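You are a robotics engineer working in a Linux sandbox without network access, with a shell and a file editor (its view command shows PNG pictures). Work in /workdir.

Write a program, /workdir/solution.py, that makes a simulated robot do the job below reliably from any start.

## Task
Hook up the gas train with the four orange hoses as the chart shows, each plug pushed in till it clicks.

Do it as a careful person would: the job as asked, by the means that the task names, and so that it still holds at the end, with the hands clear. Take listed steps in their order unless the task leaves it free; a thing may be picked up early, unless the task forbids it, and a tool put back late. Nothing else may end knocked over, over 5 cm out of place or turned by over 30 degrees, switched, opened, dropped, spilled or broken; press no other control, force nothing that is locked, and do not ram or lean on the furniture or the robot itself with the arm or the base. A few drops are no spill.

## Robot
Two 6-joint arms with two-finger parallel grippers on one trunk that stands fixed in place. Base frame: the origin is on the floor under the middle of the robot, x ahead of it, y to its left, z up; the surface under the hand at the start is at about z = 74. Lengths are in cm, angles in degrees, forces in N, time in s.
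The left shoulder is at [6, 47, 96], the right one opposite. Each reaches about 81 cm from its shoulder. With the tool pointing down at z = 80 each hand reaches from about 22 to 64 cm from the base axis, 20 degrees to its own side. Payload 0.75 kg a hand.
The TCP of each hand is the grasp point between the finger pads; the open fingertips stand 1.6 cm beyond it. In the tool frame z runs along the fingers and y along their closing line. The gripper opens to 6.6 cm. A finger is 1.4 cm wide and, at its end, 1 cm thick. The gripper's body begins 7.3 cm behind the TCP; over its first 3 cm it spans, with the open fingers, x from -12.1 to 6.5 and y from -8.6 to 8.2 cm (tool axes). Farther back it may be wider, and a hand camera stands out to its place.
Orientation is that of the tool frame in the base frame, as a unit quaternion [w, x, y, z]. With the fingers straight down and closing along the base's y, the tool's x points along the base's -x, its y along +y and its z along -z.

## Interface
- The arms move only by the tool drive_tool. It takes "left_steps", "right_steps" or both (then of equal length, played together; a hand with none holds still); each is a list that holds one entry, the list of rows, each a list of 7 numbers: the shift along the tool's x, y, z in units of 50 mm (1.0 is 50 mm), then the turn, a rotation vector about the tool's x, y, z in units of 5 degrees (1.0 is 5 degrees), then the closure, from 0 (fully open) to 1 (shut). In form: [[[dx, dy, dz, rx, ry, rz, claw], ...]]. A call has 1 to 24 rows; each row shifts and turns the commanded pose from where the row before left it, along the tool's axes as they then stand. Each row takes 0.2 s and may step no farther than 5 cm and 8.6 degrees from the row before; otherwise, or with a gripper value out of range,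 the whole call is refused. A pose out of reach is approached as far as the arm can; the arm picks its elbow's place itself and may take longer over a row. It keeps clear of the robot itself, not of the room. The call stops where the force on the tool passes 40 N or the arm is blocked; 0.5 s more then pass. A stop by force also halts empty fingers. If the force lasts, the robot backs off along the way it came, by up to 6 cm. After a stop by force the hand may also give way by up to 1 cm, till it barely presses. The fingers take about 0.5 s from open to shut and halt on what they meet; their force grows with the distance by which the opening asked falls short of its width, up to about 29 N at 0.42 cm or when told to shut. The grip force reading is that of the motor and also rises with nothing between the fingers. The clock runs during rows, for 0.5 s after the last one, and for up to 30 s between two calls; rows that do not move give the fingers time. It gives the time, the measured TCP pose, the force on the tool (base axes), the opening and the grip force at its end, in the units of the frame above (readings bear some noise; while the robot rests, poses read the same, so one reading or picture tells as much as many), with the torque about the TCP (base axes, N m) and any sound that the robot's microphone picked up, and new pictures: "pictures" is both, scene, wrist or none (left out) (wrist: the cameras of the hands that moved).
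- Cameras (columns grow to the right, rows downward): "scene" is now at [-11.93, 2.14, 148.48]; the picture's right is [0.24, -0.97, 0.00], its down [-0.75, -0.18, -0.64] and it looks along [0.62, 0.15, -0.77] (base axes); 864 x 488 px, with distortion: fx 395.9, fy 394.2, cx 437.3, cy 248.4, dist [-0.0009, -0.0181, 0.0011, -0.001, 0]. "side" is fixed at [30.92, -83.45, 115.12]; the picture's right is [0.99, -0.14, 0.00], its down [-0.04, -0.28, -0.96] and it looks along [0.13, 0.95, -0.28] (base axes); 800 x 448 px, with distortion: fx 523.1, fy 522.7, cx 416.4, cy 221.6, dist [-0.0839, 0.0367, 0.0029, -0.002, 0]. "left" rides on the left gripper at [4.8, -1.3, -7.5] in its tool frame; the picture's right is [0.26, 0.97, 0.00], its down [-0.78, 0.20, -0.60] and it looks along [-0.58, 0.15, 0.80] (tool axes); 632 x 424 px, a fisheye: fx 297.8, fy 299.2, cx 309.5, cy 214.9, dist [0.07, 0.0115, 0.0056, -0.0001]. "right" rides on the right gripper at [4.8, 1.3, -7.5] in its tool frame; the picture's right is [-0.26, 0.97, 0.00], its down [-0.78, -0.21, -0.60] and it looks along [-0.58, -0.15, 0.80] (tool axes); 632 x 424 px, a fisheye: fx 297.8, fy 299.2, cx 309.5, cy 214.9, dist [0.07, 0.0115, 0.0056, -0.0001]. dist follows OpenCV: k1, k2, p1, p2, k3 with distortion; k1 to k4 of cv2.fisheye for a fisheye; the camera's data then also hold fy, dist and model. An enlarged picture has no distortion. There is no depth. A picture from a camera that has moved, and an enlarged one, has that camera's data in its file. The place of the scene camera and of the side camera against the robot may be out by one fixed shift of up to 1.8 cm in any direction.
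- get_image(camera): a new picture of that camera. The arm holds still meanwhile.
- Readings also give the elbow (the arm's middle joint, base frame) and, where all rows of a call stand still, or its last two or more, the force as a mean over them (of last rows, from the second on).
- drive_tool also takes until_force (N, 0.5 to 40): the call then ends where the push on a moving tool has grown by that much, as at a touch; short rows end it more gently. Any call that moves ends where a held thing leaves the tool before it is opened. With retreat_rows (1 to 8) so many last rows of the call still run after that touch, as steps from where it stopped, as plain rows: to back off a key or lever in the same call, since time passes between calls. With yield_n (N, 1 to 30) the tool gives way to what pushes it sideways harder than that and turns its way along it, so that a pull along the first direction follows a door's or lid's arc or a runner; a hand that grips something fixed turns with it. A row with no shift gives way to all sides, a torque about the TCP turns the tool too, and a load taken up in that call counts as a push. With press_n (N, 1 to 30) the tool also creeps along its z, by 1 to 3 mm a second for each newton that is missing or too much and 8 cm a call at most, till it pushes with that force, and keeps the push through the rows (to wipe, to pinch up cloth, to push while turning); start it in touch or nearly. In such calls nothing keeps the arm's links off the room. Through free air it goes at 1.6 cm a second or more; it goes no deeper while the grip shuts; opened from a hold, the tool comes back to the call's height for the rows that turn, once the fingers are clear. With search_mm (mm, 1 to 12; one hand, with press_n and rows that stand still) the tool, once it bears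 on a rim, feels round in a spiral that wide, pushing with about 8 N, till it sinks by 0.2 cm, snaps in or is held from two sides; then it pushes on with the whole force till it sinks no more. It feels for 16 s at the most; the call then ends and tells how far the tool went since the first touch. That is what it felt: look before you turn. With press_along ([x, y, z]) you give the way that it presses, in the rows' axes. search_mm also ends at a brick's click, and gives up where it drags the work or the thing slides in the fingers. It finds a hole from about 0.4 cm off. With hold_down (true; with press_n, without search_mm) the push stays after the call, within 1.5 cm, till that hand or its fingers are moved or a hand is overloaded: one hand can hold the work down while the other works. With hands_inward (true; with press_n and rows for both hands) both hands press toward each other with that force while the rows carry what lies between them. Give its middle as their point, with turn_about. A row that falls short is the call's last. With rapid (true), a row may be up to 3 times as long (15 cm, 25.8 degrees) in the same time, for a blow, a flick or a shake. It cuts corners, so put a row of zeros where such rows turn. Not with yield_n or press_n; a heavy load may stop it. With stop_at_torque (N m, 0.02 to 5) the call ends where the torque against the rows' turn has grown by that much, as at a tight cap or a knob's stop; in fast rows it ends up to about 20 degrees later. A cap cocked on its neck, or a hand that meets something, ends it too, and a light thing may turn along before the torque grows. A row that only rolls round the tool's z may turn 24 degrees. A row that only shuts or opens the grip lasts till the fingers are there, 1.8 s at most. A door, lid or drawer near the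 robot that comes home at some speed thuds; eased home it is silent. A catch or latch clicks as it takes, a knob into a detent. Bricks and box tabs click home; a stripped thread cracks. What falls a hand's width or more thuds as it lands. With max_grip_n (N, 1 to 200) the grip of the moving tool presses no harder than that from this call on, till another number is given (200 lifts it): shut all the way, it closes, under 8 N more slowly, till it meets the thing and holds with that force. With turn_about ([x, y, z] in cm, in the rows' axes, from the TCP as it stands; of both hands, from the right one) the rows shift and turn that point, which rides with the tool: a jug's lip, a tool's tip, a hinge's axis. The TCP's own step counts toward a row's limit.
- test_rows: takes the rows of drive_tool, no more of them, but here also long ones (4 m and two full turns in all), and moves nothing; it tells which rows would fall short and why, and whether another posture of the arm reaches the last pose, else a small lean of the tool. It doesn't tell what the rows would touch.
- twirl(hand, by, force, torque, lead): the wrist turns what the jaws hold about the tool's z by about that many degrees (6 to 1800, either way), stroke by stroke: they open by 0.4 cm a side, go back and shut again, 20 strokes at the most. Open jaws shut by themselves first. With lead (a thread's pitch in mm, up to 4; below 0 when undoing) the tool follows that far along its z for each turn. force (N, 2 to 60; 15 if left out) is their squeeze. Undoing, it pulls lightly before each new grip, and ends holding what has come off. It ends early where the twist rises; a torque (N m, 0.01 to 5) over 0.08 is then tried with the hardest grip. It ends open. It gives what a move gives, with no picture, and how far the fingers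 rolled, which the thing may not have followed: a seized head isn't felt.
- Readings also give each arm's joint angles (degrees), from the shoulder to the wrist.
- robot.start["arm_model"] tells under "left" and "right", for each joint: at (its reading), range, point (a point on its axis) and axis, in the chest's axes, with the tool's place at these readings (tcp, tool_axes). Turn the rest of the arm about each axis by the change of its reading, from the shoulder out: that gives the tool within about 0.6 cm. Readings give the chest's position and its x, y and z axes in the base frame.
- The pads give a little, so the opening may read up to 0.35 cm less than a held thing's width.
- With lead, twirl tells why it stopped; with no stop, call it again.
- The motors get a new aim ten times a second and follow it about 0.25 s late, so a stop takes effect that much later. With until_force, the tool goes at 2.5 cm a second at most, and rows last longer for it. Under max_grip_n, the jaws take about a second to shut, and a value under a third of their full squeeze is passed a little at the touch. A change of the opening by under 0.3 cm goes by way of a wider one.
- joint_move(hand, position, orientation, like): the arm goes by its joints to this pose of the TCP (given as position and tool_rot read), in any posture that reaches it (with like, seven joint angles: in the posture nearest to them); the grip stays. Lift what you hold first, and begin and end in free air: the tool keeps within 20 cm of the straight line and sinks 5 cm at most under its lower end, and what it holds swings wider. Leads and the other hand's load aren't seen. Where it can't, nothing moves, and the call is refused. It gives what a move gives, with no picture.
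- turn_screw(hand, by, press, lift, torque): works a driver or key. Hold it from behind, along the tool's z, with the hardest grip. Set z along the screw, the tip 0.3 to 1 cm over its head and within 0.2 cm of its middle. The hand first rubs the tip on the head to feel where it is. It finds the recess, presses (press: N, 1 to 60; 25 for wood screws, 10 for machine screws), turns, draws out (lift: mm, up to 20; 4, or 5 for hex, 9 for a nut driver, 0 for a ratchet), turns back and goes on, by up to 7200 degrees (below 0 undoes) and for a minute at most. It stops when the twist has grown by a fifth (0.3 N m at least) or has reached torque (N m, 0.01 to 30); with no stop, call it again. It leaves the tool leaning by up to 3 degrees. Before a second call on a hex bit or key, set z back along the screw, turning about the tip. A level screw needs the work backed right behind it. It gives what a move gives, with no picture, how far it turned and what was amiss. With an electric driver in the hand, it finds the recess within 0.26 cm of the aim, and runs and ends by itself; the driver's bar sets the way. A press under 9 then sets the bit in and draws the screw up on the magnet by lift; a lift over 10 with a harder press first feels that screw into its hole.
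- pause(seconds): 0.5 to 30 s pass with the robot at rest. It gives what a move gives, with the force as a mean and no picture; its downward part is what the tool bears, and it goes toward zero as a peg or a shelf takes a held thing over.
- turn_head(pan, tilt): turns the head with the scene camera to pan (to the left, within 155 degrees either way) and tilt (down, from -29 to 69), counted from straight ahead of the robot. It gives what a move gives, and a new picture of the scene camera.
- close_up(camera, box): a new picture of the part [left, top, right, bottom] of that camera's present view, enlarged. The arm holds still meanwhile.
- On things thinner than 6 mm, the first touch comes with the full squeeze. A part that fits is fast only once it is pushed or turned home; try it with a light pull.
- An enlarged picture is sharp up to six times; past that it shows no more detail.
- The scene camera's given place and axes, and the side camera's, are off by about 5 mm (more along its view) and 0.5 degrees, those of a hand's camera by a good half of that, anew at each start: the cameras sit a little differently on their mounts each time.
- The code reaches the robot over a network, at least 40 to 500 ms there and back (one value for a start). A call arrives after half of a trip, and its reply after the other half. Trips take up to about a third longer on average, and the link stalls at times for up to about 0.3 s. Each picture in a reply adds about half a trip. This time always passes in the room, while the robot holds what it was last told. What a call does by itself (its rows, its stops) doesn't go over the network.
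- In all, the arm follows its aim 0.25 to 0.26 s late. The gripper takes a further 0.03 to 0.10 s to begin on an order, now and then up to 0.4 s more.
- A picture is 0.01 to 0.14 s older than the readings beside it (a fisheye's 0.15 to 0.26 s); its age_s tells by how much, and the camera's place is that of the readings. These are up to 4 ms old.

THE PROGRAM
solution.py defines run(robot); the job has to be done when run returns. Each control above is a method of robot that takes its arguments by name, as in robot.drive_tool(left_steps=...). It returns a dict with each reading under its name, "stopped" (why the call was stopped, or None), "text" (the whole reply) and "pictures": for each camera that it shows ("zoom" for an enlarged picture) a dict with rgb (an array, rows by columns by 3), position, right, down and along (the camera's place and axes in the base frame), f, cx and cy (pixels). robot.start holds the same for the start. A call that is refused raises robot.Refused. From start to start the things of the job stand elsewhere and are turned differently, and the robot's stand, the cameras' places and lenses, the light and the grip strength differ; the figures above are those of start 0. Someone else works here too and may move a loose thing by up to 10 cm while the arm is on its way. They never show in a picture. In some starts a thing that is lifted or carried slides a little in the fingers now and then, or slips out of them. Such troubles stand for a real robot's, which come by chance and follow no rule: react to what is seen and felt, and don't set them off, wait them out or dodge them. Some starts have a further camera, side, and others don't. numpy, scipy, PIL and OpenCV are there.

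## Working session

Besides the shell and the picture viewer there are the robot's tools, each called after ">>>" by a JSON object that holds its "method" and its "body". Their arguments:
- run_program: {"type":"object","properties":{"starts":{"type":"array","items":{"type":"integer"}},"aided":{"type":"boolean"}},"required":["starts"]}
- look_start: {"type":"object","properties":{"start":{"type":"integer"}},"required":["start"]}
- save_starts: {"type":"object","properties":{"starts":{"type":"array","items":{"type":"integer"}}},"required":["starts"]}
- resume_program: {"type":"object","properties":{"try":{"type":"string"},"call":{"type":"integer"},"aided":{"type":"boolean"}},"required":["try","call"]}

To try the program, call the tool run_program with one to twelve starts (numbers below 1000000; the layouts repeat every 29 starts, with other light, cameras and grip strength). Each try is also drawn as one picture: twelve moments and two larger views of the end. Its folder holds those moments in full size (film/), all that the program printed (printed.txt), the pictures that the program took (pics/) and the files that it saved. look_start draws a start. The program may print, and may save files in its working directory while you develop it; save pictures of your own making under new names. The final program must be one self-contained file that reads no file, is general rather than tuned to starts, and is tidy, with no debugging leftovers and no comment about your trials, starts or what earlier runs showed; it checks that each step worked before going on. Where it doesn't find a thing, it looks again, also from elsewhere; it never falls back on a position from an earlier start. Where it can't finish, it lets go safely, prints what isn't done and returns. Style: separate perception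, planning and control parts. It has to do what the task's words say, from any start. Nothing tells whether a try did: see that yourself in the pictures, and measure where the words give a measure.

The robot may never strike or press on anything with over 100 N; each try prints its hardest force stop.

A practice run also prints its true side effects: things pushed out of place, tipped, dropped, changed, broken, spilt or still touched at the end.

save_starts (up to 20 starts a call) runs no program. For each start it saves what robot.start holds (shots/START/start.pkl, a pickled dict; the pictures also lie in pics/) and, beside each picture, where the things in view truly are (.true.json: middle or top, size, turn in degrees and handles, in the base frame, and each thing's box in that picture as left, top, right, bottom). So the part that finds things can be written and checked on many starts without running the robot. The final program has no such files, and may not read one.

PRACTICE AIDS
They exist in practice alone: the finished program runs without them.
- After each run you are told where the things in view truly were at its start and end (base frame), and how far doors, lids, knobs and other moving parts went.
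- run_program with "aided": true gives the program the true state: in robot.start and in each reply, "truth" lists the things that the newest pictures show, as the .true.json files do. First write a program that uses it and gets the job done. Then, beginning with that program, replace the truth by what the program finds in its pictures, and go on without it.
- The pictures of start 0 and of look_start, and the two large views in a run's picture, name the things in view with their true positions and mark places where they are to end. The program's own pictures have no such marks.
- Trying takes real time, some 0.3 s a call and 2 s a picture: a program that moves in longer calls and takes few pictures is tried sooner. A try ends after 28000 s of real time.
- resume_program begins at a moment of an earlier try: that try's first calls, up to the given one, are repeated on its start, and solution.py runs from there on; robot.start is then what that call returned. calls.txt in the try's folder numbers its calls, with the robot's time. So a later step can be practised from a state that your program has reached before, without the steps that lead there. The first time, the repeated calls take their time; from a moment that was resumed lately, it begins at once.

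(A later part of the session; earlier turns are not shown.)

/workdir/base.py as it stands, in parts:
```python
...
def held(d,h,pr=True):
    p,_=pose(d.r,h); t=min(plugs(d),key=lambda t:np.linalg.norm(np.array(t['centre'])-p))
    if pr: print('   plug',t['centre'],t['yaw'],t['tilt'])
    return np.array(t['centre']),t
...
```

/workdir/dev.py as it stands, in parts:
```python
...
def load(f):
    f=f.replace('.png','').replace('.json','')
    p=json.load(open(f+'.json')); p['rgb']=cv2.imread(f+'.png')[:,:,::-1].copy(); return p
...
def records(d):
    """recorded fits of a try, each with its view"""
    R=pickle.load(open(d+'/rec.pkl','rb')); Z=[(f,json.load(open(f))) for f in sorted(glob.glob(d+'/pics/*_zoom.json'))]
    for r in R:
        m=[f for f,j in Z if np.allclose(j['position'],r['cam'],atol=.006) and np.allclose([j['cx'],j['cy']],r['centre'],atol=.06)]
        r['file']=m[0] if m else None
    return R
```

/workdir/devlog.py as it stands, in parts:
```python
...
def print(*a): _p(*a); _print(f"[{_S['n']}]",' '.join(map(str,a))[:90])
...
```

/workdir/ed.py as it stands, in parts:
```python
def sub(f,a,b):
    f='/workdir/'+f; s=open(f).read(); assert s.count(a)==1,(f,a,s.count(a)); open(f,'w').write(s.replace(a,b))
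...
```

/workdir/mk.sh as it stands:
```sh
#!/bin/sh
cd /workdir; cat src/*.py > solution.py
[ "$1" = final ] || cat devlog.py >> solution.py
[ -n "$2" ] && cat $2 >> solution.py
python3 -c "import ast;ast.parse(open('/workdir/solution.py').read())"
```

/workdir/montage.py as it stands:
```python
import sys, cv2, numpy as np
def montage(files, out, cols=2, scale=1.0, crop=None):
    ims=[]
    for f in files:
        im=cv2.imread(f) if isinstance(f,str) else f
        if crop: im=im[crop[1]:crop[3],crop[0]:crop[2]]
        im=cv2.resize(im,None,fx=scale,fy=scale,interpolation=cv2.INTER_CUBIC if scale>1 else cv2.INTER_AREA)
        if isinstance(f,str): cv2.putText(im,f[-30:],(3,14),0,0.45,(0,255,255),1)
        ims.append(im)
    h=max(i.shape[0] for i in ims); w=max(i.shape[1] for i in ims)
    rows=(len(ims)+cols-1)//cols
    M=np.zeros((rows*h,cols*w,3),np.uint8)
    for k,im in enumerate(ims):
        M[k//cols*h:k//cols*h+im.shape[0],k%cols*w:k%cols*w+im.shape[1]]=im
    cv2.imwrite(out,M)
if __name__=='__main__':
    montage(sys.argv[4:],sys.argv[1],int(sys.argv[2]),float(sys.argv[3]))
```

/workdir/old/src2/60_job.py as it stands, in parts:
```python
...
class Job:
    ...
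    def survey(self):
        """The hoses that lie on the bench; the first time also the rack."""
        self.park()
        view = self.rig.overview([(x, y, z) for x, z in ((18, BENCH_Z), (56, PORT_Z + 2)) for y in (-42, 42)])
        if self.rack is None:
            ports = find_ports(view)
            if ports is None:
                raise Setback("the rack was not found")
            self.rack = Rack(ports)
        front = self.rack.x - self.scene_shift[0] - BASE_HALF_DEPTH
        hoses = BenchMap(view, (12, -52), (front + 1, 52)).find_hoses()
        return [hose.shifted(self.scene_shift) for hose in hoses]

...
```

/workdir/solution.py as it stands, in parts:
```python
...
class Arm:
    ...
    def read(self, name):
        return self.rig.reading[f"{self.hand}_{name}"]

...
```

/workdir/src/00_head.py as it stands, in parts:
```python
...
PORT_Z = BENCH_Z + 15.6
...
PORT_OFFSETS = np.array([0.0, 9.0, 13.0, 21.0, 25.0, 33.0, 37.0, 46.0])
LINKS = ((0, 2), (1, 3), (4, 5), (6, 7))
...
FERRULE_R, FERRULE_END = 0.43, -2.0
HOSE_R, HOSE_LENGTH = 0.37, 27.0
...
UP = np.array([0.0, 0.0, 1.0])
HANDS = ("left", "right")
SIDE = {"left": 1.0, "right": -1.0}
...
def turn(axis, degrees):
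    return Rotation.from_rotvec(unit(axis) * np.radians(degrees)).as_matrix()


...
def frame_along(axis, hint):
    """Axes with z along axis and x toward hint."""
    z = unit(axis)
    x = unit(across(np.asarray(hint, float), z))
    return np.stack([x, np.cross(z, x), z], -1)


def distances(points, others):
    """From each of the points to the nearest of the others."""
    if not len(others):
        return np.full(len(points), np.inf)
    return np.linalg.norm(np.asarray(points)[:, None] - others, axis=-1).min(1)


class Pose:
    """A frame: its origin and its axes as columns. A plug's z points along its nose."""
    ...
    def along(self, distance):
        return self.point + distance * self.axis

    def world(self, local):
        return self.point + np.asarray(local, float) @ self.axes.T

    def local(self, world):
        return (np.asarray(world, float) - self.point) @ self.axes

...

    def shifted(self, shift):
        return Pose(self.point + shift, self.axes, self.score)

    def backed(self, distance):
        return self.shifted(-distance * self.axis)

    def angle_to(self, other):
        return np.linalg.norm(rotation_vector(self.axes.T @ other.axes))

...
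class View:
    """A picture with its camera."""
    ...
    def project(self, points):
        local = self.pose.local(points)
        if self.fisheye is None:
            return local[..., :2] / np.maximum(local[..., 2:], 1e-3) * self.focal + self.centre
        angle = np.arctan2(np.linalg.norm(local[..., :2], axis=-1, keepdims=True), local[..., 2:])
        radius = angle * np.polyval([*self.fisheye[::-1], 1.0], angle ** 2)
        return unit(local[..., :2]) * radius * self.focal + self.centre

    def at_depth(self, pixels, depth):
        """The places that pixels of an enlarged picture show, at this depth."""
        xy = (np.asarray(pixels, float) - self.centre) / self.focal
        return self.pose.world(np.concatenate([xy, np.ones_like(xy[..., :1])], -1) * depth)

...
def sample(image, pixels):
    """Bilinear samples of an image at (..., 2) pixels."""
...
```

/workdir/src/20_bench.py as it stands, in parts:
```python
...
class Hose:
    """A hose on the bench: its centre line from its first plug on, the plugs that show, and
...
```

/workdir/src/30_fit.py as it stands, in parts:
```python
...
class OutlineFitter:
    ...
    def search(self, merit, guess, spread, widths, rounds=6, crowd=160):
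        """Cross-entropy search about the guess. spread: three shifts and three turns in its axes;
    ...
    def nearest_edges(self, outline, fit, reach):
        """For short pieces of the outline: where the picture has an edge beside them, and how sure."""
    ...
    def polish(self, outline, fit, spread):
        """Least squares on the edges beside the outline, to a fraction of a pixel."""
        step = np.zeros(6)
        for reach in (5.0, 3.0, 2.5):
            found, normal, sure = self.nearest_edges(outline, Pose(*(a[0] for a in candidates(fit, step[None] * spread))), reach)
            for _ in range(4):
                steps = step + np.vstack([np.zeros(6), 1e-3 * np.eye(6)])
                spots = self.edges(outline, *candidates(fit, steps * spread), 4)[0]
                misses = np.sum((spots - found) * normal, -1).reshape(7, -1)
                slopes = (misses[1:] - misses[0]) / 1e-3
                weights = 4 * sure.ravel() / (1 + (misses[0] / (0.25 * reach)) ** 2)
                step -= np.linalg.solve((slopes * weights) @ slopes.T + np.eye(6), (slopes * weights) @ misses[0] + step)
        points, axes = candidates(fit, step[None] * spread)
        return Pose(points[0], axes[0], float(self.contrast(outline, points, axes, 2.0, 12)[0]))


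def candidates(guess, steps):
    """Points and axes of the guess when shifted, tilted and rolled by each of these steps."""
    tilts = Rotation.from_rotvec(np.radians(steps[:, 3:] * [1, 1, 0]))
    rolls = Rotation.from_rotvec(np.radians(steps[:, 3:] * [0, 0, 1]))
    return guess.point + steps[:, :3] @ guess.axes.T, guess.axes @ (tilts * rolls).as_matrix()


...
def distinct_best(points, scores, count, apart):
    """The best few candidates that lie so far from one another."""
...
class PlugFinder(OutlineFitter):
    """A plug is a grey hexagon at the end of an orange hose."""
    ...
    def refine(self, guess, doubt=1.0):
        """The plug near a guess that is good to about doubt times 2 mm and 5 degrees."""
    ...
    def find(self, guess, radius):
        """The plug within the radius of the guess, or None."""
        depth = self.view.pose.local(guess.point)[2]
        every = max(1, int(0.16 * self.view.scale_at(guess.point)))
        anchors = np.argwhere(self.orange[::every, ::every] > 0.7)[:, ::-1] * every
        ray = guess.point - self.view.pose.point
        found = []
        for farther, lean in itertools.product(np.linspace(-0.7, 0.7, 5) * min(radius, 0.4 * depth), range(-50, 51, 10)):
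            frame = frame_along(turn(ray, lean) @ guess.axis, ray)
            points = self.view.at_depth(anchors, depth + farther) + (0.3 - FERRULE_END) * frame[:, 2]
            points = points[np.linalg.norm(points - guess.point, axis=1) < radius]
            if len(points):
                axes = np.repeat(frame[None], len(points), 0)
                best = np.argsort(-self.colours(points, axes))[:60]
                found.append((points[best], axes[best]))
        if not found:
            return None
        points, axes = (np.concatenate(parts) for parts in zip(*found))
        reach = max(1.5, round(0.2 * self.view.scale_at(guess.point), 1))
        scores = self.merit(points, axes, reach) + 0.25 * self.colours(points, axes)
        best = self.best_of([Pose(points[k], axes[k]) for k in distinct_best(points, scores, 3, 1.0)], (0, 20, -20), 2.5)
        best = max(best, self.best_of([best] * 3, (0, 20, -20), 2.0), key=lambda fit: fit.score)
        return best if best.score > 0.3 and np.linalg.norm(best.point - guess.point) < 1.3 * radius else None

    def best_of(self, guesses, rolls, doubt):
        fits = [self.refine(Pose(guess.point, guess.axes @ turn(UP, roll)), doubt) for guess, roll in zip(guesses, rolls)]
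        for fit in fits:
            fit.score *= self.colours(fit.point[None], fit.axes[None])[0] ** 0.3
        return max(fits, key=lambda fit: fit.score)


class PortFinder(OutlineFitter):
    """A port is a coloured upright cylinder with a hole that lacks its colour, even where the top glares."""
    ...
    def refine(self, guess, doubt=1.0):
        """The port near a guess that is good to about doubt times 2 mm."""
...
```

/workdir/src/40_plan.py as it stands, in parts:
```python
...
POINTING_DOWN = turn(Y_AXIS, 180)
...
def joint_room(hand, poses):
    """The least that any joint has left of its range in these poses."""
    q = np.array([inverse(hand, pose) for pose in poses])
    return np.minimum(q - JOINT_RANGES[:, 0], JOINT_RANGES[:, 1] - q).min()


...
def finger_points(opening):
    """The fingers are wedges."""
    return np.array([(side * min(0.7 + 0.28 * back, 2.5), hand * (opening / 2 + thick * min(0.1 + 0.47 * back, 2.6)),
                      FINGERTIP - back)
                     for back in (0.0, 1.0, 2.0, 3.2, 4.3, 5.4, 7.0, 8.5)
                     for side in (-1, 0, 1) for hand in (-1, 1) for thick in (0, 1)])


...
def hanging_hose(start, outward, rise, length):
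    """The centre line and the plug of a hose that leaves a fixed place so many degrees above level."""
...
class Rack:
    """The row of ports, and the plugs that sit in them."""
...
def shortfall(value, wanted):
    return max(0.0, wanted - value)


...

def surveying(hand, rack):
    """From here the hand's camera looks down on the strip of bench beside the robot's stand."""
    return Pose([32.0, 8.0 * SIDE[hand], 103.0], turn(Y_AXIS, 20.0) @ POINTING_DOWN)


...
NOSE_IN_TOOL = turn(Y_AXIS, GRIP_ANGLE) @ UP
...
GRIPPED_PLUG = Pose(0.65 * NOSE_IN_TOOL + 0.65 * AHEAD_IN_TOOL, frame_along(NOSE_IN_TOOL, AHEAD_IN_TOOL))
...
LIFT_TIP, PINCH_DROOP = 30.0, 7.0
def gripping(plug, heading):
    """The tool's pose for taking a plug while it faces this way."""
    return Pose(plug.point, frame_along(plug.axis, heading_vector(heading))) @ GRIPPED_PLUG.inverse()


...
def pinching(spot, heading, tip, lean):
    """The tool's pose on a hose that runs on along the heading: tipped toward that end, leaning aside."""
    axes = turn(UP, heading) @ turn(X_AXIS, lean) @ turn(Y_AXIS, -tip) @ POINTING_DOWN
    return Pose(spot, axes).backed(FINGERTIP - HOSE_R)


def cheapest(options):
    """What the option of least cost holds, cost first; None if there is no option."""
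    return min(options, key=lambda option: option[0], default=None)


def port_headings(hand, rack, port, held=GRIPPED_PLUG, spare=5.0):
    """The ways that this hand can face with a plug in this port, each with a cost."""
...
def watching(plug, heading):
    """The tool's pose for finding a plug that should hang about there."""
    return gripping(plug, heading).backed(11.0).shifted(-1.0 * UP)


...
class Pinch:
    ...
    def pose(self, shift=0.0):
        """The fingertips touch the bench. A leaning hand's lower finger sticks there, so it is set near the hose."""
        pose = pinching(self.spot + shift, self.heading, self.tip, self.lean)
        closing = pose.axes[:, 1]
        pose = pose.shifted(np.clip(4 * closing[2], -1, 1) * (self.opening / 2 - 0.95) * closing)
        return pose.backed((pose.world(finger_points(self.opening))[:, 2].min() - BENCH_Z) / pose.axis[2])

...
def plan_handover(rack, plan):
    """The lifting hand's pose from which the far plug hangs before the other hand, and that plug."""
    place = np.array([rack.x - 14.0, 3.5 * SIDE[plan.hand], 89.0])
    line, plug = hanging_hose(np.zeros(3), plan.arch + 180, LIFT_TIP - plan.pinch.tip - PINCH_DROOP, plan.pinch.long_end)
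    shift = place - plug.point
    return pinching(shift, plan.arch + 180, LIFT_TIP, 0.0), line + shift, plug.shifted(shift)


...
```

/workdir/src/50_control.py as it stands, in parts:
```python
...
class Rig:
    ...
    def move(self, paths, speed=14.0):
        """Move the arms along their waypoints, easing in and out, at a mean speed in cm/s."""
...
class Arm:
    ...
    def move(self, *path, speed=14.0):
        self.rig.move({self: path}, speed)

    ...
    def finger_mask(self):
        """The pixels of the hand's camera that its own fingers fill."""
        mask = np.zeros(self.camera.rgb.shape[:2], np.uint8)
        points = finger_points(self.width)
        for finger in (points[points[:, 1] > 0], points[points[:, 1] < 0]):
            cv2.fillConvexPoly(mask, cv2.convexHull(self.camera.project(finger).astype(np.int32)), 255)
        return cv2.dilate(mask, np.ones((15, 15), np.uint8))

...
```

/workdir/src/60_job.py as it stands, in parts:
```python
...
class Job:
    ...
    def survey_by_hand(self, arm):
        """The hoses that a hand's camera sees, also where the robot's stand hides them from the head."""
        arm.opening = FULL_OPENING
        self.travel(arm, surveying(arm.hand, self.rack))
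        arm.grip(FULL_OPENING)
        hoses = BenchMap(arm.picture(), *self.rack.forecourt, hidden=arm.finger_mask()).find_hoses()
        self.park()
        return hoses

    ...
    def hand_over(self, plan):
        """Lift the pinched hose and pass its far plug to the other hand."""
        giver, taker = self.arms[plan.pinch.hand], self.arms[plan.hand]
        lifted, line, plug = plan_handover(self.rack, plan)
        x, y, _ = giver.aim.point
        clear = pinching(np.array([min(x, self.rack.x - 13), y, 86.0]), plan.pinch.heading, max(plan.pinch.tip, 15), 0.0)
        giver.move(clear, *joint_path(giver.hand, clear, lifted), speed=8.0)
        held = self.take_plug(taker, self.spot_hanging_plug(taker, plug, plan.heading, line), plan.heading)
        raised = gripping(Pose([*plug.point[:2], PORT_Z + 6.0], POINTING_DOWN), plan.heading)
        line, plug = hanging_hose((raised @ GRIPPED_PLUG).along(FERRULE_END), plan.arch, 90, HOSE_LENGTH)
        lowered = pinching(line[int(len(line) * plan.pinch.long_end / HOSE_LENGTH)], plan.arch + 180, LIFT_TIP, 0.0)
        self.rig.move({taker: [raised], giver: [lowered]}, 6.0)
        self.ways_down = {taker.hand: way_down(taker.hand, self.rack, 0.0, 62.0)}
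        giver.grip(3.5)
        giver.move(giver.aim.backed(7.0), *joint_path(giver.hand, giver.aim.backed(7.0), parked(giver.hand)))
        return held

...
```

```bash
cd /workdir && cat > t_arch.py <<'EOF'
import re,glob,collections
D=collections.defaultdict(list)
for f in sorted(glob.glob('runs/03[0-9]*/log.txt')+glob.glob('runs/02[5-9]*/log.txt')):
    cur=None
    for l in open(f):
        m=re.search(r'PLAN \((\d), (\d)\) (\w+) heading (-?\d+) arch (-?[\d.]+)',l)
        if m: cur=[f.split('/')[1][:3]+'/'+f.split('start')[1].split('/')[0],int(m.group(4)),float(m.group(5)),[]]; D[(m.group(1),m.group(2),m.group(3))].append(cur)
        m=re.search(r'ARCH (-?\d+)',l)
        if m and cur: cur[3].append(int(m.group(1)))
        if 'Setback' in l and cur: cur[3].append('S')
for k in sorted(D):
    print(k)
    print('   ','; '.join(f"{c[0]} h{c[1]} {c[2]:.0f}>{','.join(map(str,c[3]))}" for c in D[k]))
EOF
python3 t_arch.py
```

```text
('0', '2', 'left')
    025/0 h0 -125>-144; 025/4 h5 -120>-18,-153,S,-150; 025/6 h0 -125>-99,-150; 025/8 h0 -125>-99,-126; 028/3 h5 -120>S; 028/3 h5 -120>S; 028/3 h5 -120>S; 028/9 h5 -120>S; 028/9 h5 -120>S; 028/9 h5 -120>S; 028/9 h5 -120>S; 028/9 h5 -120>S; 028/9 h5 -120>S; 028/9 h5 -120>S; 028/9 h5 -120>-114; 031/10 h5 -120>-108,-120,S,S,S,S,S,S,S,S,S,S,S,S,S,S; 031/11 h5 -120>-114; 032/13 h5 -120>-162; 032/16 h0 -125>S; 033/17 h0 -125>-87,-135; 033/18 h5 -120>-93,-96,-96,S,-96,-96,-96,-96,-96,-108; 034/22 h5 -120>-96,-123; 034/23 h5 -120>-99,-111; 035/25 h5 -120>-117; 035/26 h5 -120>-120; 035/27 h5 -120>-84,-84,-84,-84,-84,-84,-84,174; 035/28 h5 -120>-123
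('0', '2', 'right')
    025/2 h20 132>120; 025/5 h20 132>117; 027/12 h20 132>; 027/14 h20 132>; 027/2 h20 132>; 028/12 h20 132>171,135; 028/2 h20 132>120; 028/3 h35 132>129; 028/9 h45 132>S; 031/12 h20 132>162,135; 031/2 h20 132>126; 032/14 h20 132>165; 032/15 h35 132>S; 032/15 h35 132>S; 032/15 h35 132>S; 033/19 h20 132>174,S,174,S,174,S,174,S,174,S,174,S,174,S,174,S,174,S,174,S,174,S,174,S,174,S,174,S,174,S,174,S,174,S,174,S; 033/20 h35 132>S; 033/20 h35 132>132; 034/21 h25 132>165; 034/24 h20 132>132
('1', '3', 'left')
    025/2 h-15 -132>S; 025/2 h-15 -132>S; 025/3 h0 -125>-120; 025/4 h0 -125>-111,-123; 025/5 h-15 -132>S; 025/5 h-15 -132>S; 025/5 h-15 -132>-150; 025/9 h-5 -130>S; 025/9 h-5 -130>S; 025/9 h-5 -130>S; 025/9 h-5 -130>S; 025/9 h-5 -130>S; 025/9 h-5 -130>S; 025/9 h-5 -130>S; 028/3 h-5 -130>-129; 028/9 h-5 -130>-105,-120; 031/11 h-5 -130>-117; 031/12 h-15 -132>-150,-126; 031/2 h-15 -132>-153; 032/13 h-5 -130>-108,S; 032/13 h-5 -130>-123; 032/14 h-10 -132>S; 032/14 h-10 -132>-150,S,S,S,-159; 032/15 h0 -125>-132,S,S,S,S,S,S,S,S,S,S,S,S,S; 033/17 h-5 -130>-138; 033/19 h-10 -132>-105,-126; 033/20 h-5 -130>-156; 034/22 h0 -125>-105,-117; 034/23 h5 -120>-108,-126; 034/24 h-10 -132>-141; 035/25 h-5 -130>-165; 035/27 h5 -120>-171; 035/28 h-5 -130>-108,-138
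('1', '3', 'right')
    025/0 h15 132>135; 025/2 h15 132>S; 025/2 h15 132>S; 025/2 h15 132>S; 025/2 h15 132>S; 025/2 h15 132>S; 025/6 h15 132>126; 025/8 h15 132>120; 027/11 h20 132>; 028/12 h20 132>S,S,S,S,S,S,S,S,S,S,S,S,S,S,S,S,S,S,S,S,S,S,S,S,S,S,S,S,S,S,S,S,S,S,S,S,S,S,S,S,S,S,S,S,S,S,S; 028/2 h15 132>147; 031/10 h25 132>117,S,117; 032/15 h20 132>105,123,S; 032/16 h20 132>147; 033/17 h20 132>S; 033/18 h20 132>132,S,S,129,-180; 033/20 h20 132>S; 034/21 h20 132>123; 035/26 h20 132>132
('4', '5', 'left')
    025/3 h-15 -132>-120; 025/4 h-10 -132>-144; 027/13 h-15 -132>; 027/3 h-15 -132>; 028/3 h-15 -132>-108,-129; 031/10 h-15 -132>S; 031/11 h-15 -132>-159; 031/12 h-20 -132>-156,-123; 032/13 h-15 -132>-174; 032/15 h-15 -132>-114; 033/17 h-15 -132>-147; 033/18 h-15 -132>S; 033/19 h-20 -132>S; 033/20 h-15 -132>-84,-135; 034/21 h-20 -132>S; 034/22 h-15 -132>-156; 035/28 h-15 -132>-159
('4', '5', 'right')
    025/0 h5 130>S; 025/0 h5 130>126; 025/5 h5 130>S; 025/5 h5 130>96,S,96,S,96,S,96,S; 025/6 h5 130>S; 025/6 h5 130>159; 025/8 h5 130>150; 025/9 h15 132>102,135; 027/10 h15 132>; 027/9 h15 132>; 028/2 h10 132>150; 028/9 h15 132>117; 031/2 h10 132>156; 032/14 h5 130>105,147; 032/16 h15 132>138,S; 032/16 h15 132>135; 033/18 h10 132>114,S; 034/21 h10 132>123; 034/23 h20 132>120; 034/24 h5 130>120; 035/25 h15 132>168; 035/26 h10 132>141; 035/27 h20 132>114
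('6', '7', 'left')
    031/10 h-20 -132>S,-99,-129
('6', '7', 'right')
    025/0 h-5 120>111,123; 025/3 h0 125>S,S; 025/3 h0 125>S; 025/3 h0 125>S; 025/3 h0 125>S; 025/3 h0 125>S; 025/3 h0 125>S; 025/4 h0 125>138,S,138; 025/6 h-5 120>117; 025/8 h-5 120>102,129; 025/9 h5 130>132; 028/2 h-5 120>S; 028/2 h-5 120>S; 028/2 h-5 120>S; 028/2 h-5 120>S; 028/2 h-5 120>S; 028/2 h-5 120>S; 028/2 h-5 120>S; 028/2 h-5 120>S; 028/2 h-5 120>S; 028/2 h-5 120>S; 028/2 h-5 120>S; 028/2 h-5 120>S; 028/2 h-5 120>S; 028/3 h0 125>126; 028/9 h10 132>153; 031/11 h0 125>120; 031/12 h5 130>147,S,S,147,S,S,147,S,S,147,S,S,147,S,S,147,S; 031/2 h-5 120>150; 032/13 h0 125>150; 032/14 h50 132>168; 032/15 h0 125>96,135; 032/16 h5 130>117,S,S,S,S,S,S,S,S,S,S,S,S,S,S,S; 033/17 h5 130>117; 033/18 h0 125>S; 033/18 h0 125>153; 033/20 h5 130>111,123; 034/21 h0 125>123; 034/22 h0 125>120; 034/23 h10 132>120; 034/24 h-5 120>96,126; 035/25 h5 130>114; 035/26 h0 125>168; 035/27 h10 132>138; 035/28 h0 125>144
```

```bash
cd /workdir && cat dev.py | head -30; cat > t_clear.py <<'EOF'
from dev import *
def hull(hand,pose,op):
    pts=[pose.world(finger_points(op))]
    g=np.array(list(itertools.product(np.linspace(-12.1,6.5,7),np.linspace(-2.2,2.2,3),(-9,-11,-13))))
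    g2=np.array(list(itertools.product((-2,2),np.linspace(-8.4,8.4,9),(-7.3,-9.7))))
    g3=np.array(list(itertools.product((-3,3),(-3,3),np.linspace(-10,-22,7))))
    return np.concatenate(pts+[pose.world(x) for x in (g,g2,g3)])
class P: pass
for rx in (44,48):
  rack=Rack(np.array([[rx,23-o,PORT_Z] for o in PORT_OFFSETS]))
  for heading,arch in ((5,-120),(5,-132),(5,-138),(15,-120),(20,-120),(-15,-132),(-15,-140)):
    out=[]
    for le,tip in ((23,0),(23,30),(18,0)):
        plan=P();plan.hand='left';plan.arch=arch;plan.heading=heading;plan.pinch=P();plan.pinch.tip=tip;plan.pinch.long_end=le
        lifted,line,plug=plan_handover(rack,plan)
        G=hull('right',lifted,0.7)
        a=min(distances(hull('left',p,6.6),G).min() for p in (watching(plug,heading).backed(2),watching(plug,heading),gripping(plug,heading)))
        hh=min(distances(hull('left',p,6.6),line[:-12]).min() for p in (watching(plug,heading).backed(2),watching(plug,heading),gripping(plug,heading).backed(4)))
        raised = gripping(Pose([*plug.point[:2], PORT_Z + 6.0], POINTING_DOWN), heading)
        l2, p2 = hanging_hose((raised @ GRIPPED_PLUG).along(FERRULE_END), arch, 90, HOSE_LENGTH)
        lowered = pinching(l2[int(len(l2) * le / HOSE_LENGTH)], arch + 180, LIFT_TIP, 0.0)
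        b=min(distances(hull('left',raised,1.5),hull('right',x,3.5)).min() for x in (lowered,lowered.backed(7)))
        c=distances(hull('left',raised,1.5),np.r_[l2[20:],[p2.point]]).min()
        out.append(f"catch {a:.1f} hose {hh:.1f} low {b:.1f} dang {c:.1f} j {joint_room('right',[lifted,lowered,lowered.backed(7)]):.0f} {joint_room('left',[watching(plug,heading),gripping(plug,heading),raised]):.0f}")
    print(rx,heading,arch,' | '.join(out))
EOF
python3 t_clear.py
```

```text
import glob, json, pickle, sys, time
for _f in sorted(glob.glob('/workdir/src/*.py')): exec(compile(open(_f).read(),_f,'exec'))
np.set_printoptions(precision=2,suppress=True,linewidth=200)
from montage import montage
def load(f):
    f=f.replace('.png','').replace('.json','')
    p=json.load(open(f+'.json')); p['rgb']=cv2.imread(f+'.png')[:,:,::-1].copy(); return p
def true_plugs(s):
    T={}
    for f in glob.glob(f'/workdir/shots/{s%29}/pics/*.true.json'):
        for t in json.load(open(f))['things']:
            if t['name']=='hose plug': T[tuple(t['centre'])]=t
    return list(T.values())
def draw(view,fits,scale=1.0,gamma=0.7):
    im=(255*(view.rgb[:,:,::-1]/255.)**gamma).astype(np.uint8); im=cv2.resize(im,None,fx=scale,fy=scale,interpolation=cv2.INTER_CUBIC)
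    for outline,f in fits:
        if f is None: continue
        eye=(f.axes.T@(view.pose.point-f.point))[None]
        for ends,w,_,rnd,dark in outline(eye):
            P=view.project(ends[0]@f.axes.T+f.point); w=np.broadcast_to(w,(1,len(P)))[0]
            for (a,b),k in zip(P,w):
                if k>0: cv2.line(im,tuple(np.round(((a+.5)*scale-.5)*16).astype(int)),tuple(np.round(((b+.5)*scale-.5)*16).astype(int)),(0,255,0) if dark>0 else (255,0,255),1,cv2.LINE_AA,4)
    return im
def records(d):
    """recorded fits of a try, each with its view"""
    R=pickle.load(open(d+'/rec.pkl','rb')); Z=[(f,json.load(open(f))) for f in sorted(glob.glob(d+'/pics/*_zoom.json'))]
    for r in R:
        m=[f for f,j in Z if np.allclose(j['position'],r['cam'],atol=.006) and np.allclose([j['cx'],j['cy']],r['centre'],atol=.06)]
        r['file']=m[0] if m else None
    return R
44 5 -120 catch 5.3 hose 3.7 low 1.9 dang 1.4 j 17 32 | catch 5.6 hose 4.1 low 1.9 dang 1.4 j 17 33 | catch 2.8 hose 4.2 low 0.3 dang 1.4 j 27 28
44 5 -132 catch 4.3 hose 2.7 low 1.9 dang 0.7 j 24 32 | catch 4.8 hose 3.5 low 1.9 dang 0.7 j 24 33 | catch 1.7 hose 3.2 low 1.1 dang 0.7 j 32 27
44 5 -138 catch 3.8 hose 2.2 low 1.8 dang 0.2 j 28 31 | catch 4.5 hose 3.3 low 1.8 dang 0.2 j 28 33 | catch 1.1 hose 2.6 low 0.6 dang 0.2 j 36 27
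44 15 -120 catch 4.4 hose 2.9 low 1.8 dang 0.3 j 17 24 | catch 4.9 hose 3.6 low 1.8 dang 0.3 j 17 26 | catch 1.9 hose 3.3 low 0.7 dang 0.3 j 27 18
44 20 -120 catch 4.0 hose 2.5 low 2.1 dang 0.6 j 17 19 | catch 4.7 hose 3.4 low 2.1 dang 0.6 j 17 21 | catch 1.4 hose 2.9 low 1.0 dang 0.6 j 27 13
44 -15 -132 catch 6.1 hose 4.3 low 2.3 dang 2.1 j 24 41 | catch 6.2 hose 4.6 low 2.3 dang 2.1 j 24 42 | catch 3.6 hose 4.7 low 1.5 dang 2.1 j 32 38
44 -15 -140 catch 5.3 hose 3.7 low 1.9 dang 1.4 j 30 41 | catch 5.6 hose 4.1 low 1.9 dang 1.4 j 30 42 | catch 2.8 hose 4.2 low 0.3 dang 1.4 j 37 37
48 5 -120 catch 5.3 hose 3.7 low 1.9 dang 1.4 j 18 31 | catch 5.6 hose 4.1 low 1.9 dang 1.4 j 18 32 | catch 2.8 hose 4.2 low 0.3 dang 1.4 j 27 27
48 5 -132 catch 4.3 hose 2.7 low 1.9 dang 0.7 j 22 31 | catch 4.8 hose 3.5 low 1.9 dang 0.7 j 22 32 | catch 1.7 hose 3.2 low 1.1 dang 0.7 j 31 27
48 5 -138 catch 3.8 hose 2.2 low 1.8 dang 0.2 j 26 31 | catch 4.5 hose 3.3 low 1.8 dang 0.2 j 26 32 | catch 1.1 hose 2.6 low 0.6 dang 0.2 j 34 27
48 15 -120 catch 4.4 hose 2.9 low 1.8 dang 0.3 j 18 24 | catch 4.9 hose 3.6 low 1.8 dang 0.3 j 18 26 | catch 1.9 hose 3.3 low 0.7 dang 0.3 j 27 19
48 20 -120 catch 4.0 hose 2.5 low 2.1 dang 0.6 j 18 19 | catch 4.7 hose 3.4 low 2.1 dang 0.6 j 18 21 | catch 1.4 hose 2.9 low 1.0 dang 0.6 j 27 13
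48 -15 -132 catch 6.1 hose 4.3 low 2.3 dang 2.1 j 22 40 | catch 6.2 hose 4.6 low 2.3 dang 2.1 j 22 40 | catch 3.6 hose 4.7 low 1.5 dang 2.1 j 31 37
48 -15 -140 catch 5.3 hose 3.7 low 1.9 dang 1.4 j 28 40 | catch 5.6 hose 4.1 low 1.9 dang 1.4 j 28 40 | catch 2.8 hose 4.2 low 0.3 dang 1.4 j 35 37
```

```bash
cd /workdir && cat > t_cost.py <<'EOF'
from dev import *
import io
for s in range(0,29,2):
    st=pickle.load(open(f'shots/{s}/start.pkl','rb'))
    T={}
    for f in glob.glob(f'shots/{s}/pics/*.true.json'):
        for t in json.load(open(f))['things']: T[t['name']]=t
    if s==0: print(list(T))
    break
for rx,ry,yaw in ((44,23,0),(48,23,0),(48,26,4),(46,20,-4),(50,26,0),(43,26,0),(50,20,0)):
    rack=Rack(np.array([np.array([rx,ry-23,PORT_Z])+turn(UP,yaw)@[0,23-o,0] for o in PORT_OFFSETS]))
    out=[]
    for link,hand in itertools.product(LINKS,HANDS):
        o=[(c+abs(-SIDE[hand]*h-20)/20+shortfall(-SIDE[hand]*h,-5)/5,h) for c,h in port_headings(hand,rack,link[hand=='right'])]
        b=cheapest(o); out.append(f"{link[0]}{hand[0]} "+(f"{b[0]:.1f}/h{b[1]}" if b else '--'))
    print(rx,ry,yaw,'  '.join(out))
EOF
python3 t_cost.py
```

```text
['orange hose', 'hose plug', 'ampoule case']
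44 23 0 0l 0.8/h-5  0r 0.5/h25  1l 0.5/h-10  1r 0.0/h20  4l 0.0/h-20  4r 0.2/h15  6l 1.8/h-35  6r 0.8/h5
48 23 0 0l 1.0/h0  0r 1.2/h25  1l 0.5/h-10  1r 0.1/h20  4l 0.1/h-20  4r 0.5/h10  6l 2.6/h-35  6r 1.0/h0
48 26 4 0l 1.0/h0  0r 2.0/h35  1l 0.8/h-5  1r 0.0/h20  4l 0.2/h-15  4r 0.5/h10  6l 1.7/h-30  6r 1.0/h5
46 20 -4 0l 0.8/h-5  0r 0.1/h20  1l 0.5/h-10  1r 0.2/h20  4l 0.0/h-20  4r 0.5/h10  6l 3.2/h-40  6r 1.0/h0
50 26 0 0l 1.2/h5  0r 2.7/h35  1l 0.8/h-5  1r 0.0/h20  4l 0.2/h-15  4r 0.5/h10  6l 1.9/h-30  6r 1.0/h0
43 26 0 0l 0.9/h-5  0r 1.3/h30  1l 0.5/h-10  1r 0.0/h20  4l 0.0/h-20  4r 0.2/h15  6l 0.7/h-30  6r 0.6/h10
50 20 0 0l 1.0/h0  0r 0.7/h20  1l 0.5/h-10  1r 0.2/h15  4l 0.0/h-20  4r 0.7/h10  6l --  6r 1.2/h-5
```

```bash
cd /workdir && ./mk.sh final && python3 - <<'EOF'
import ast,re,collections
s=open('solution.py').read(); t=ast.parse(s)
names=collections.Counter(re.findall(r'[A-Za-z_]\w*',re.sub(r'"""[\s\S]*?"""|#.*','',s)))
for n in ast.walk(t):
    if isinstance(n,(ast.FunctionDef,ast.ClassDef)) and names[n.name]<2: print('unused def',n.name)
    if isinstance(n,ast.Name) and isinstance(n.ctx,ast.Store) and names[n.id]<2: print('unused',n.id)
    if isinstance(n,ast.Attribute) and isinstance(n.ctx,ast.Store) and names[n.attr]<2: print('unused attr',n.attr)
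for f in ast.walk(t):
    if isinstance(f,ast.FunctionDef):
        st={n.id for n in ast.walk(f) if isinstance(n,ast.Name) and isinstance(n.ctx,ast.Store)}|{a.arg for a in f.args.args}
        ld={n.id for n in ast.walk(f) if isinstance(n,ast.Name) and isinstance(n.ctx,ast.Load)}
        u=st-ld-{'_','self'}
        if u: print(f.name,u)
print(max(len(l) for l in s.split('\n')), sum(len(l)>120 for l in s.split('\n')))
print(re.findall(r'\.shifted\(',s).__len__(), [l for l in s.split('\n') if 'hose.shifted' in l or 'whole.shifted' in l])
EOF
```

```text
unused def run
unused def __matmul__
surveying {'rack'}
130 13
15 []
```

```bash
cd /workdir && cp -r src old/src6 && awk 'length>120 {print FILENAME": "FNR": "$0}' src/*.py; cat ed.py; grep -n "Hose(" src/*.py; grep -n "\.shifted(shift)" src/*.py
```

```text
src/30_fit.py: 159:             found, normal, sure = self.nearest_edges(outline, Pose(*(a[0] for a in candidates(fit, step[None] * spread))), reach)
src/30_fit.py: 166:                 step -= np.linalg.solve((slopes * weights) @ slopes.T + np.eye(6), (slopes * weights) @ misses[0] + step)
src/30_fit.py: 227:         fits = [self.refine(Pose(guess.point, guess.axes @ turn(UP, roll)), doubt) for roll, doubt in ((0, 1.0), (30, 2.0))]
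src/30_fit.py: 239:         for farther, lean in itertools.product(np.linspace(-0.7, 0.7, 5) * min(radius, 0.4 * depth), range(-50, 51, 10)):
src/30_fit.py: 252:         best = self.best_of([Pose(points[k], axes[k]) for k in distinct_best(points, scores, 3, 1.0)], (0, 20, -20), 2.5)
src/30_fit.py: 257:         fits = [self.refine(Pose(guess.point, guess.axes @ turn(UP, roll)), doubt) for guess, roll in zip(guesses, rolls)]
src/30_fit.py: 324:         self.pose = Pose(self.pose.point + (pose.point - self.pose.point) / self.count, frame_along(axis, pose.axes[:, 0]))
src/40_plan.py: 374:     line, plug = hanging_hose(np.zeros(3), plan.arch + 180, LIFT_TIP - plan.pinch.tip - PINCH_DROOP, plan.pinch.long_end)
src/40_plan.py: 413:                 options.append((miss / 5 + shortfall(clear, 45) / 5 + headings[start] + 0.5 * headings[end], hand, start, end))
src/50_control.py: 184:         return sample(cv2.erode(self.finger_mask(), np.ones((21, 21), np.uint8)), self.camera.project(self.pose.local(point))) > 0
src/60_job.py: 157:                     return Pose(held.point * [1, 0, 1], frame_along(held.axis * [1, 0, 1] + NOSE_IN_TOOL, held.axes[:, 0]))
src/60_job.py: 167:         clear = pinching(np.array([min(x, self.rack.x - 13), y, 86.0]), plan.pinch.heading, max(plan.pinch.tip, 15), 0.0)
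src/60_job.py: 344:                 arm.move(arm.aim.shifted(3.0 * (attempt > 1) * UP), arm.aim.backed(7.0).shifted(3.0 * (attempt - 1) * UP))
def sub(f,a,b):
    f='/workdir/'+f; s=open(f).read(); assert s.count(a)==1,(f,a,s.count(a)); open(f,'w').write(s.replace(a,b))
def between(f,a,b,new):
    f='/workdir/'+f; s=open(f).read(); i=s.index(a); j=s.index(b,i) if b else len(s); open(f,'w').write(s[:i]+new+s[j:])
src/20_bench.py:28:        return Hose(self.line + shift, [plug.shifted(shift) for plug in self.plugs], self.covered)
src/20_bench.py:31:        both = [self, Hose(self.line[::-1], self.plugs[::-1], self.covered)]
src/20_bench.py:152:            hoses.append(Hose(np.c_[visible, level], ends, self.covering(visible)))
src/20_bench.py:28:        return Hose(self.line + shift, [plug.shifted(shift) for plug in self.plugs], self.covered)
src/40_plan.py:376:    return pinching(shift, plan.arch + 180, LIFT_TIP, 0.0), line + shift, plug.shifted(shift)
```

```bash
cd /workdir && python3 - <<'EOF'
from ed import *
sub('src/20_bench.py','''    def shifted(self, shift):
        return Hose(self.line + shift, [plug.shifted(shift) for plug in self.plugs], self.covered)

''','')
sub('src/40_plan.py','def surveying(hand, rack):','def surveying(hand):')
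sub('src/60_job.py','surveying(arm.hand, self.rack)','surveying(arm.hand)')
sub('src/40_plan.py','"""What the option of least cost holds, cost first; None if there is no option."""','"""Of options that begin with their cost, the one of least cost; None if there is none."""')
sub('src/30_fit.py','''            found, normal, sure = self.nearest_edges(outline, Pose(*(a[0] for a in candidates(fit, step[None] * spread))), reach)
''','''            points, axes = candidates(fit, step[None] * spread)
            found, normal, sure = self.nearest_edges(outline, Pose(points[0], axes[0]), reach)
''')
sub('src/30_fit.py','''                weights = 4 * sure.ravel() / (1 + (misses[0] / (0.25 * reach)) ** 2)
                step -= np.linalg.solve((slopes * weights) @ slopes.T + np.eye(6), (slopes * weights) @ misses[0] + step)
''','''                weighted = slopes * 4 * sure.ravel() / (1 + (misses[0] / (0.25 * reach)) ** 2)
                step -= np.linalg.solve(weighted @ slopes.T + np.eye(6), weighted @ misses[0] + step)
''')
sub('src/30_fit.py','''        fits = [self.refine(Pose(guess.point, guess.axes @ turn(UP, roll)), doubt) for roll, doubt in ((0, 1.0), (30, 2.0))]
''','''        fits = [self.refine(guess, 1.0), self.refine(guess.rolled(30), 2.0)]
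''')
sub('src/30_fit.py','''        for farther, lean in itertools.product(np.linspace(-0.7, 0.7, 5) * min(radius, 0.4 * depth), range(-50, 51, 10)):
''','''        depths = depth + np.linspace(-0.7, 0.7, 5) * min(radius, 0.4 * depth)
        for depth, lean in itertools.product(depths, range(-50, 51, 10)):
''')
sub('src/30_fit.py','self.view.at_depth(anchors, depth + farther)','self.view.at_depth(anchors, depth)')
sub('src/30_fit.py','''        best = self.best_of([Pose(points[k], axes[k]) for k in distinct_best(points, scores, 3, 1.0)], (0, 20, -20), 2.5)
        best = max(best, self.best_of([best] * 3, (0, 20, -20), 2.0), key=lambda fit: fit.score)
''','''        best = self.best_of([Pose(points[k], axes[k]) for k in distinct_best(points, scores, 3, 1.0)], 2.5)
        best = max(best, self.best_of([best] * 3, 2.0), key=lambda fit: fit.score)
''')
sub('src/30_fit.py','''    def best_of(self, guesses, rolls, doubt):
        fits = [self.refine(Pose(guess.point, guess.axes @ turn(UP, roll)), doubt) for guess, roll in zip(guesses, rolls)]
''','''    def best_of(self, guesses, doubt):
        fits = [self.refine(guess.rolled(roll), doubt) for guess, roll in zip(guesses, (0, 20, -20))]
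''')
sub('src/00_head.py','''    def angle_to(self, other):''','''    def rolled(self, degrees):
        return Pose(self.point, self.axes @ turn(UP, degrees))

    def angle_to(self, other):''')
sub('src/30_fit.py','''        self.pose = Pose(self.pose.point + (pose.point - self.pose.point) / self.count, frame_along(axis, pose.axes[:, 0]))
''','''        point = self.pose.point + (pose.point - self.pose.point) / self.count
        self.pose = Pose(point, frame_along(axis, pose.axes[:, 0]))
''')
sub('src/40_plan.py','''    line, plug = hanging_hose(np.zeros(3), plan.arch + 180, LIFT_TIP - plan.pinch.tip - PINCH_DROOP, plan.pinch.long_end)
''','''    rise = LIFT_TIP - plan.pinch.tip - PINCH_DROOP
    line, plug = hanging_hose(np.zeros(3), plan.arch + 180, rise, plan.pinch.long_end)
''')
sub('src/40_plan.py','''                options.append((miss / 5 + shortfall(clear, 45) / 5 + headings[start] + 0.5 * headings[end], hand, start, end))
''','''                cost = miss / 5 + shortfall(clear, 45) / 5 + headings[start] + 0.5 * headings[end]
                options.append((cost, hand, start, end))
''')
sub('src/50_control.py','''        return sample(cv2.erode(self.finger_mask(), np.ones((21, 21), np.uint8)), self.camera.project(self.pose.local(point))) > 0
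''','''        core = cv2.erode(self.finger_mask(), np.ones((21, 21), np.uint8))
        return sample(core, self.camera.project(self.pose.local(point))) > 0
''')
sub('src/60_job.py','''                    return Pose(held.point * [1, 0, 1], frame_along(held.axis * [1, 0, 1] + NOSE_IN_TOOL, held.axes[:, 0]))
''','''                    axis = held.axis * [1, 0, 1] + NOSE_IN_TOOL
                    return Pose(held.point * [1, 0, 1], frame_along(axis, held.axes[:, 0]))
''')
sub('src/60_job.py','''        x, y, _ = giver.aim.point
        clear = pinching(np.array([min(x, self.rack.x - 13), y, 86.0]), plan.pinch.heading, max(plan.pinch.tip, 15), 0.0)
''','''        above = np.array([min(giver.aim.point[0], self.rack.x - 13), giver.aim.point[1], 86.0])
        clear = pinching(above, plan.pinch.heading, max(plan.pinch.tip, 15), 0.0)
''')
sub('src/60_job.py','''                arm.move(arm.aim.shifted(3.0 * (attempt > 1) * UP), arm.aim.backed(7.0).shifted(3.0 * (attempt - 1) * UP))
''','''                lift = 3.0 * (attempt - 1)
                arm.move(arm.aim.shifted(min(lift, 3.0) * UP), arm.aim.backed(7.0).shifted(lift * UP))
''')
EOF
awk 'length>120' src/*.py | wc -l; ./mk.sh dev; cat t_fit.py | head -30
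```

```text
0
from dev import *
Z=[0,0,-1]
plugs=[('005_start6/pics/004_zoom',[36.25,-26.17,75.38],[0,-1,0]),('005_start6/pics/012_zoom',[36.14,-26.16,75.34],[0,-1,0]),('005_start6/pics/019_zoom',[38.86,-9.29,95.66],Z),
('008_start6/pics/034_zoom',[52.09,-12.66,94.55],Z),('009_start6/pics/044_zoom',[52.03,-12.73,92.89],Z),('014_start6/pics/082_zoom',[52.74,-12.52,91.08],Z)]
ports=['008_start6/pics/034_zoom','009_start6/pics/044_zoom','008_start6/pics/037_zoom','013_start6/pics/057_zoom','013_start6/pics/069_zoom','014_start6/pics/082_zoom']
rng=np.random.default_rng(1); ims=[]
def crop(F,o,b):
    im=draw(F.view,[(o,b)],1.5); im=cv2.copyMakeBorder(im,300,300,300,300,0); c=(F.view.project(b.along(0.3 if o is plug_outline else -.8))*1.5+300).astype(int); ims.append(im[c[1]-330:c[1]+330,c[0]-160:c[0]+160])
for f,p,ax in plugs:
    F=PlugFinder(View(load('runs/'+f))); t=time.time()
    b=F.find(Pose(p+rng.normal(size=3)*1.0,frame_along(ax+rng.normal(size=3)*.15,[1,0,0])),4)
    print(f,b and (b.point,b.axis,round(b.score,2)),round(time.time()-t,1))
    if b: crop(F,plug_outline,b)
for f in ports:
    F=PortFinder(View(load('runs/'+f)),'red'); t=time.time()
    b=F.find(Pose([52.2,-12.7,89.9]+rng.normal(size=3)*.7,np.eye(3)),2)
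    print(f,b and (b.point,b.axis,round(b.score,2)),round(time.time()-t,1))
    if b: crop(F,port_outline,b)
montage(ims,'v/a.png',6,1.0)
```

```bash
cd /workdir && timeout 500 python3 t_fit.py
```

```text
Traceback (most recent call last):
  File "/workdir/t_fit.py", line 10, in <module>
    F=PlugFinder(View(load('runs/'+f))); t=time.time()
                      ~~~~^^^^^^^^^^^
  File "/workdir/dev.py", line 7, in load
    p=json.load(open(f+'.json')); p['rgb']=cv2.imread(f+'.png')[:,:,::-1].copy(); return p
                ~~~~^^^^^^^^^^^
FileNotFoundError: [Errno 2] No such file or directory: 'runs/005_start6/pics/004_zoom.json'
```

```bash
cd /workdir && df -h . | tail -1; du -sh runs; cat > t_replay.py <<'EOF'
from dev import *
R=records(sys.argv[1]); n=0
for r in R[:14]:
    if not r['file']: continue
    v=View(load(r['file'])); F=PlugFinder(v) if r['cls']=='PlugFinder' else PortFinder(v,r['colour'])
    b=getattr(F,r['fn'])(Pose(*r['guess']),*r['args'])
    print(r['cls'],r['fn'],b and (b.point-r['res'][0]),b and round(b.score-r['res'][2],3))
EOF
python3 t_replay.py runs/035_start28
```

```text
/dev/vda        252G  2.9G   79G   4% /
1.4G	runs
PlugFinder find [-0.  0.  0.] 0.0
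PlugFinder find [ 0. -0.  0.] 0.0
PlugFinder find [ 0. -0.  0.] 0.0
PlugFinder locate [-0.  0.  0.] 0.0
PortFinder locate [-0.  0.  0.] 0.0
PlugFinder locate [-0. -0.  0.] 0.0
PortFinder locate [-0.  0. -0.] 0.0
PlugFinder locate [-0.  0.  0.] 0.0
PortFinder locate [ 0.  0. -0.] 0.0
PlugFinder locate [-0.  0. -0.] 0.0
PortFinder locate [ 0.  0. -0.] 0.0
PlugFinder find [ 0. -0. -0.] 0.0
PlugFinder find [-0.  0.  0.] 0.0
PlugFinder find [-0.  0.  0.] 0.0
```

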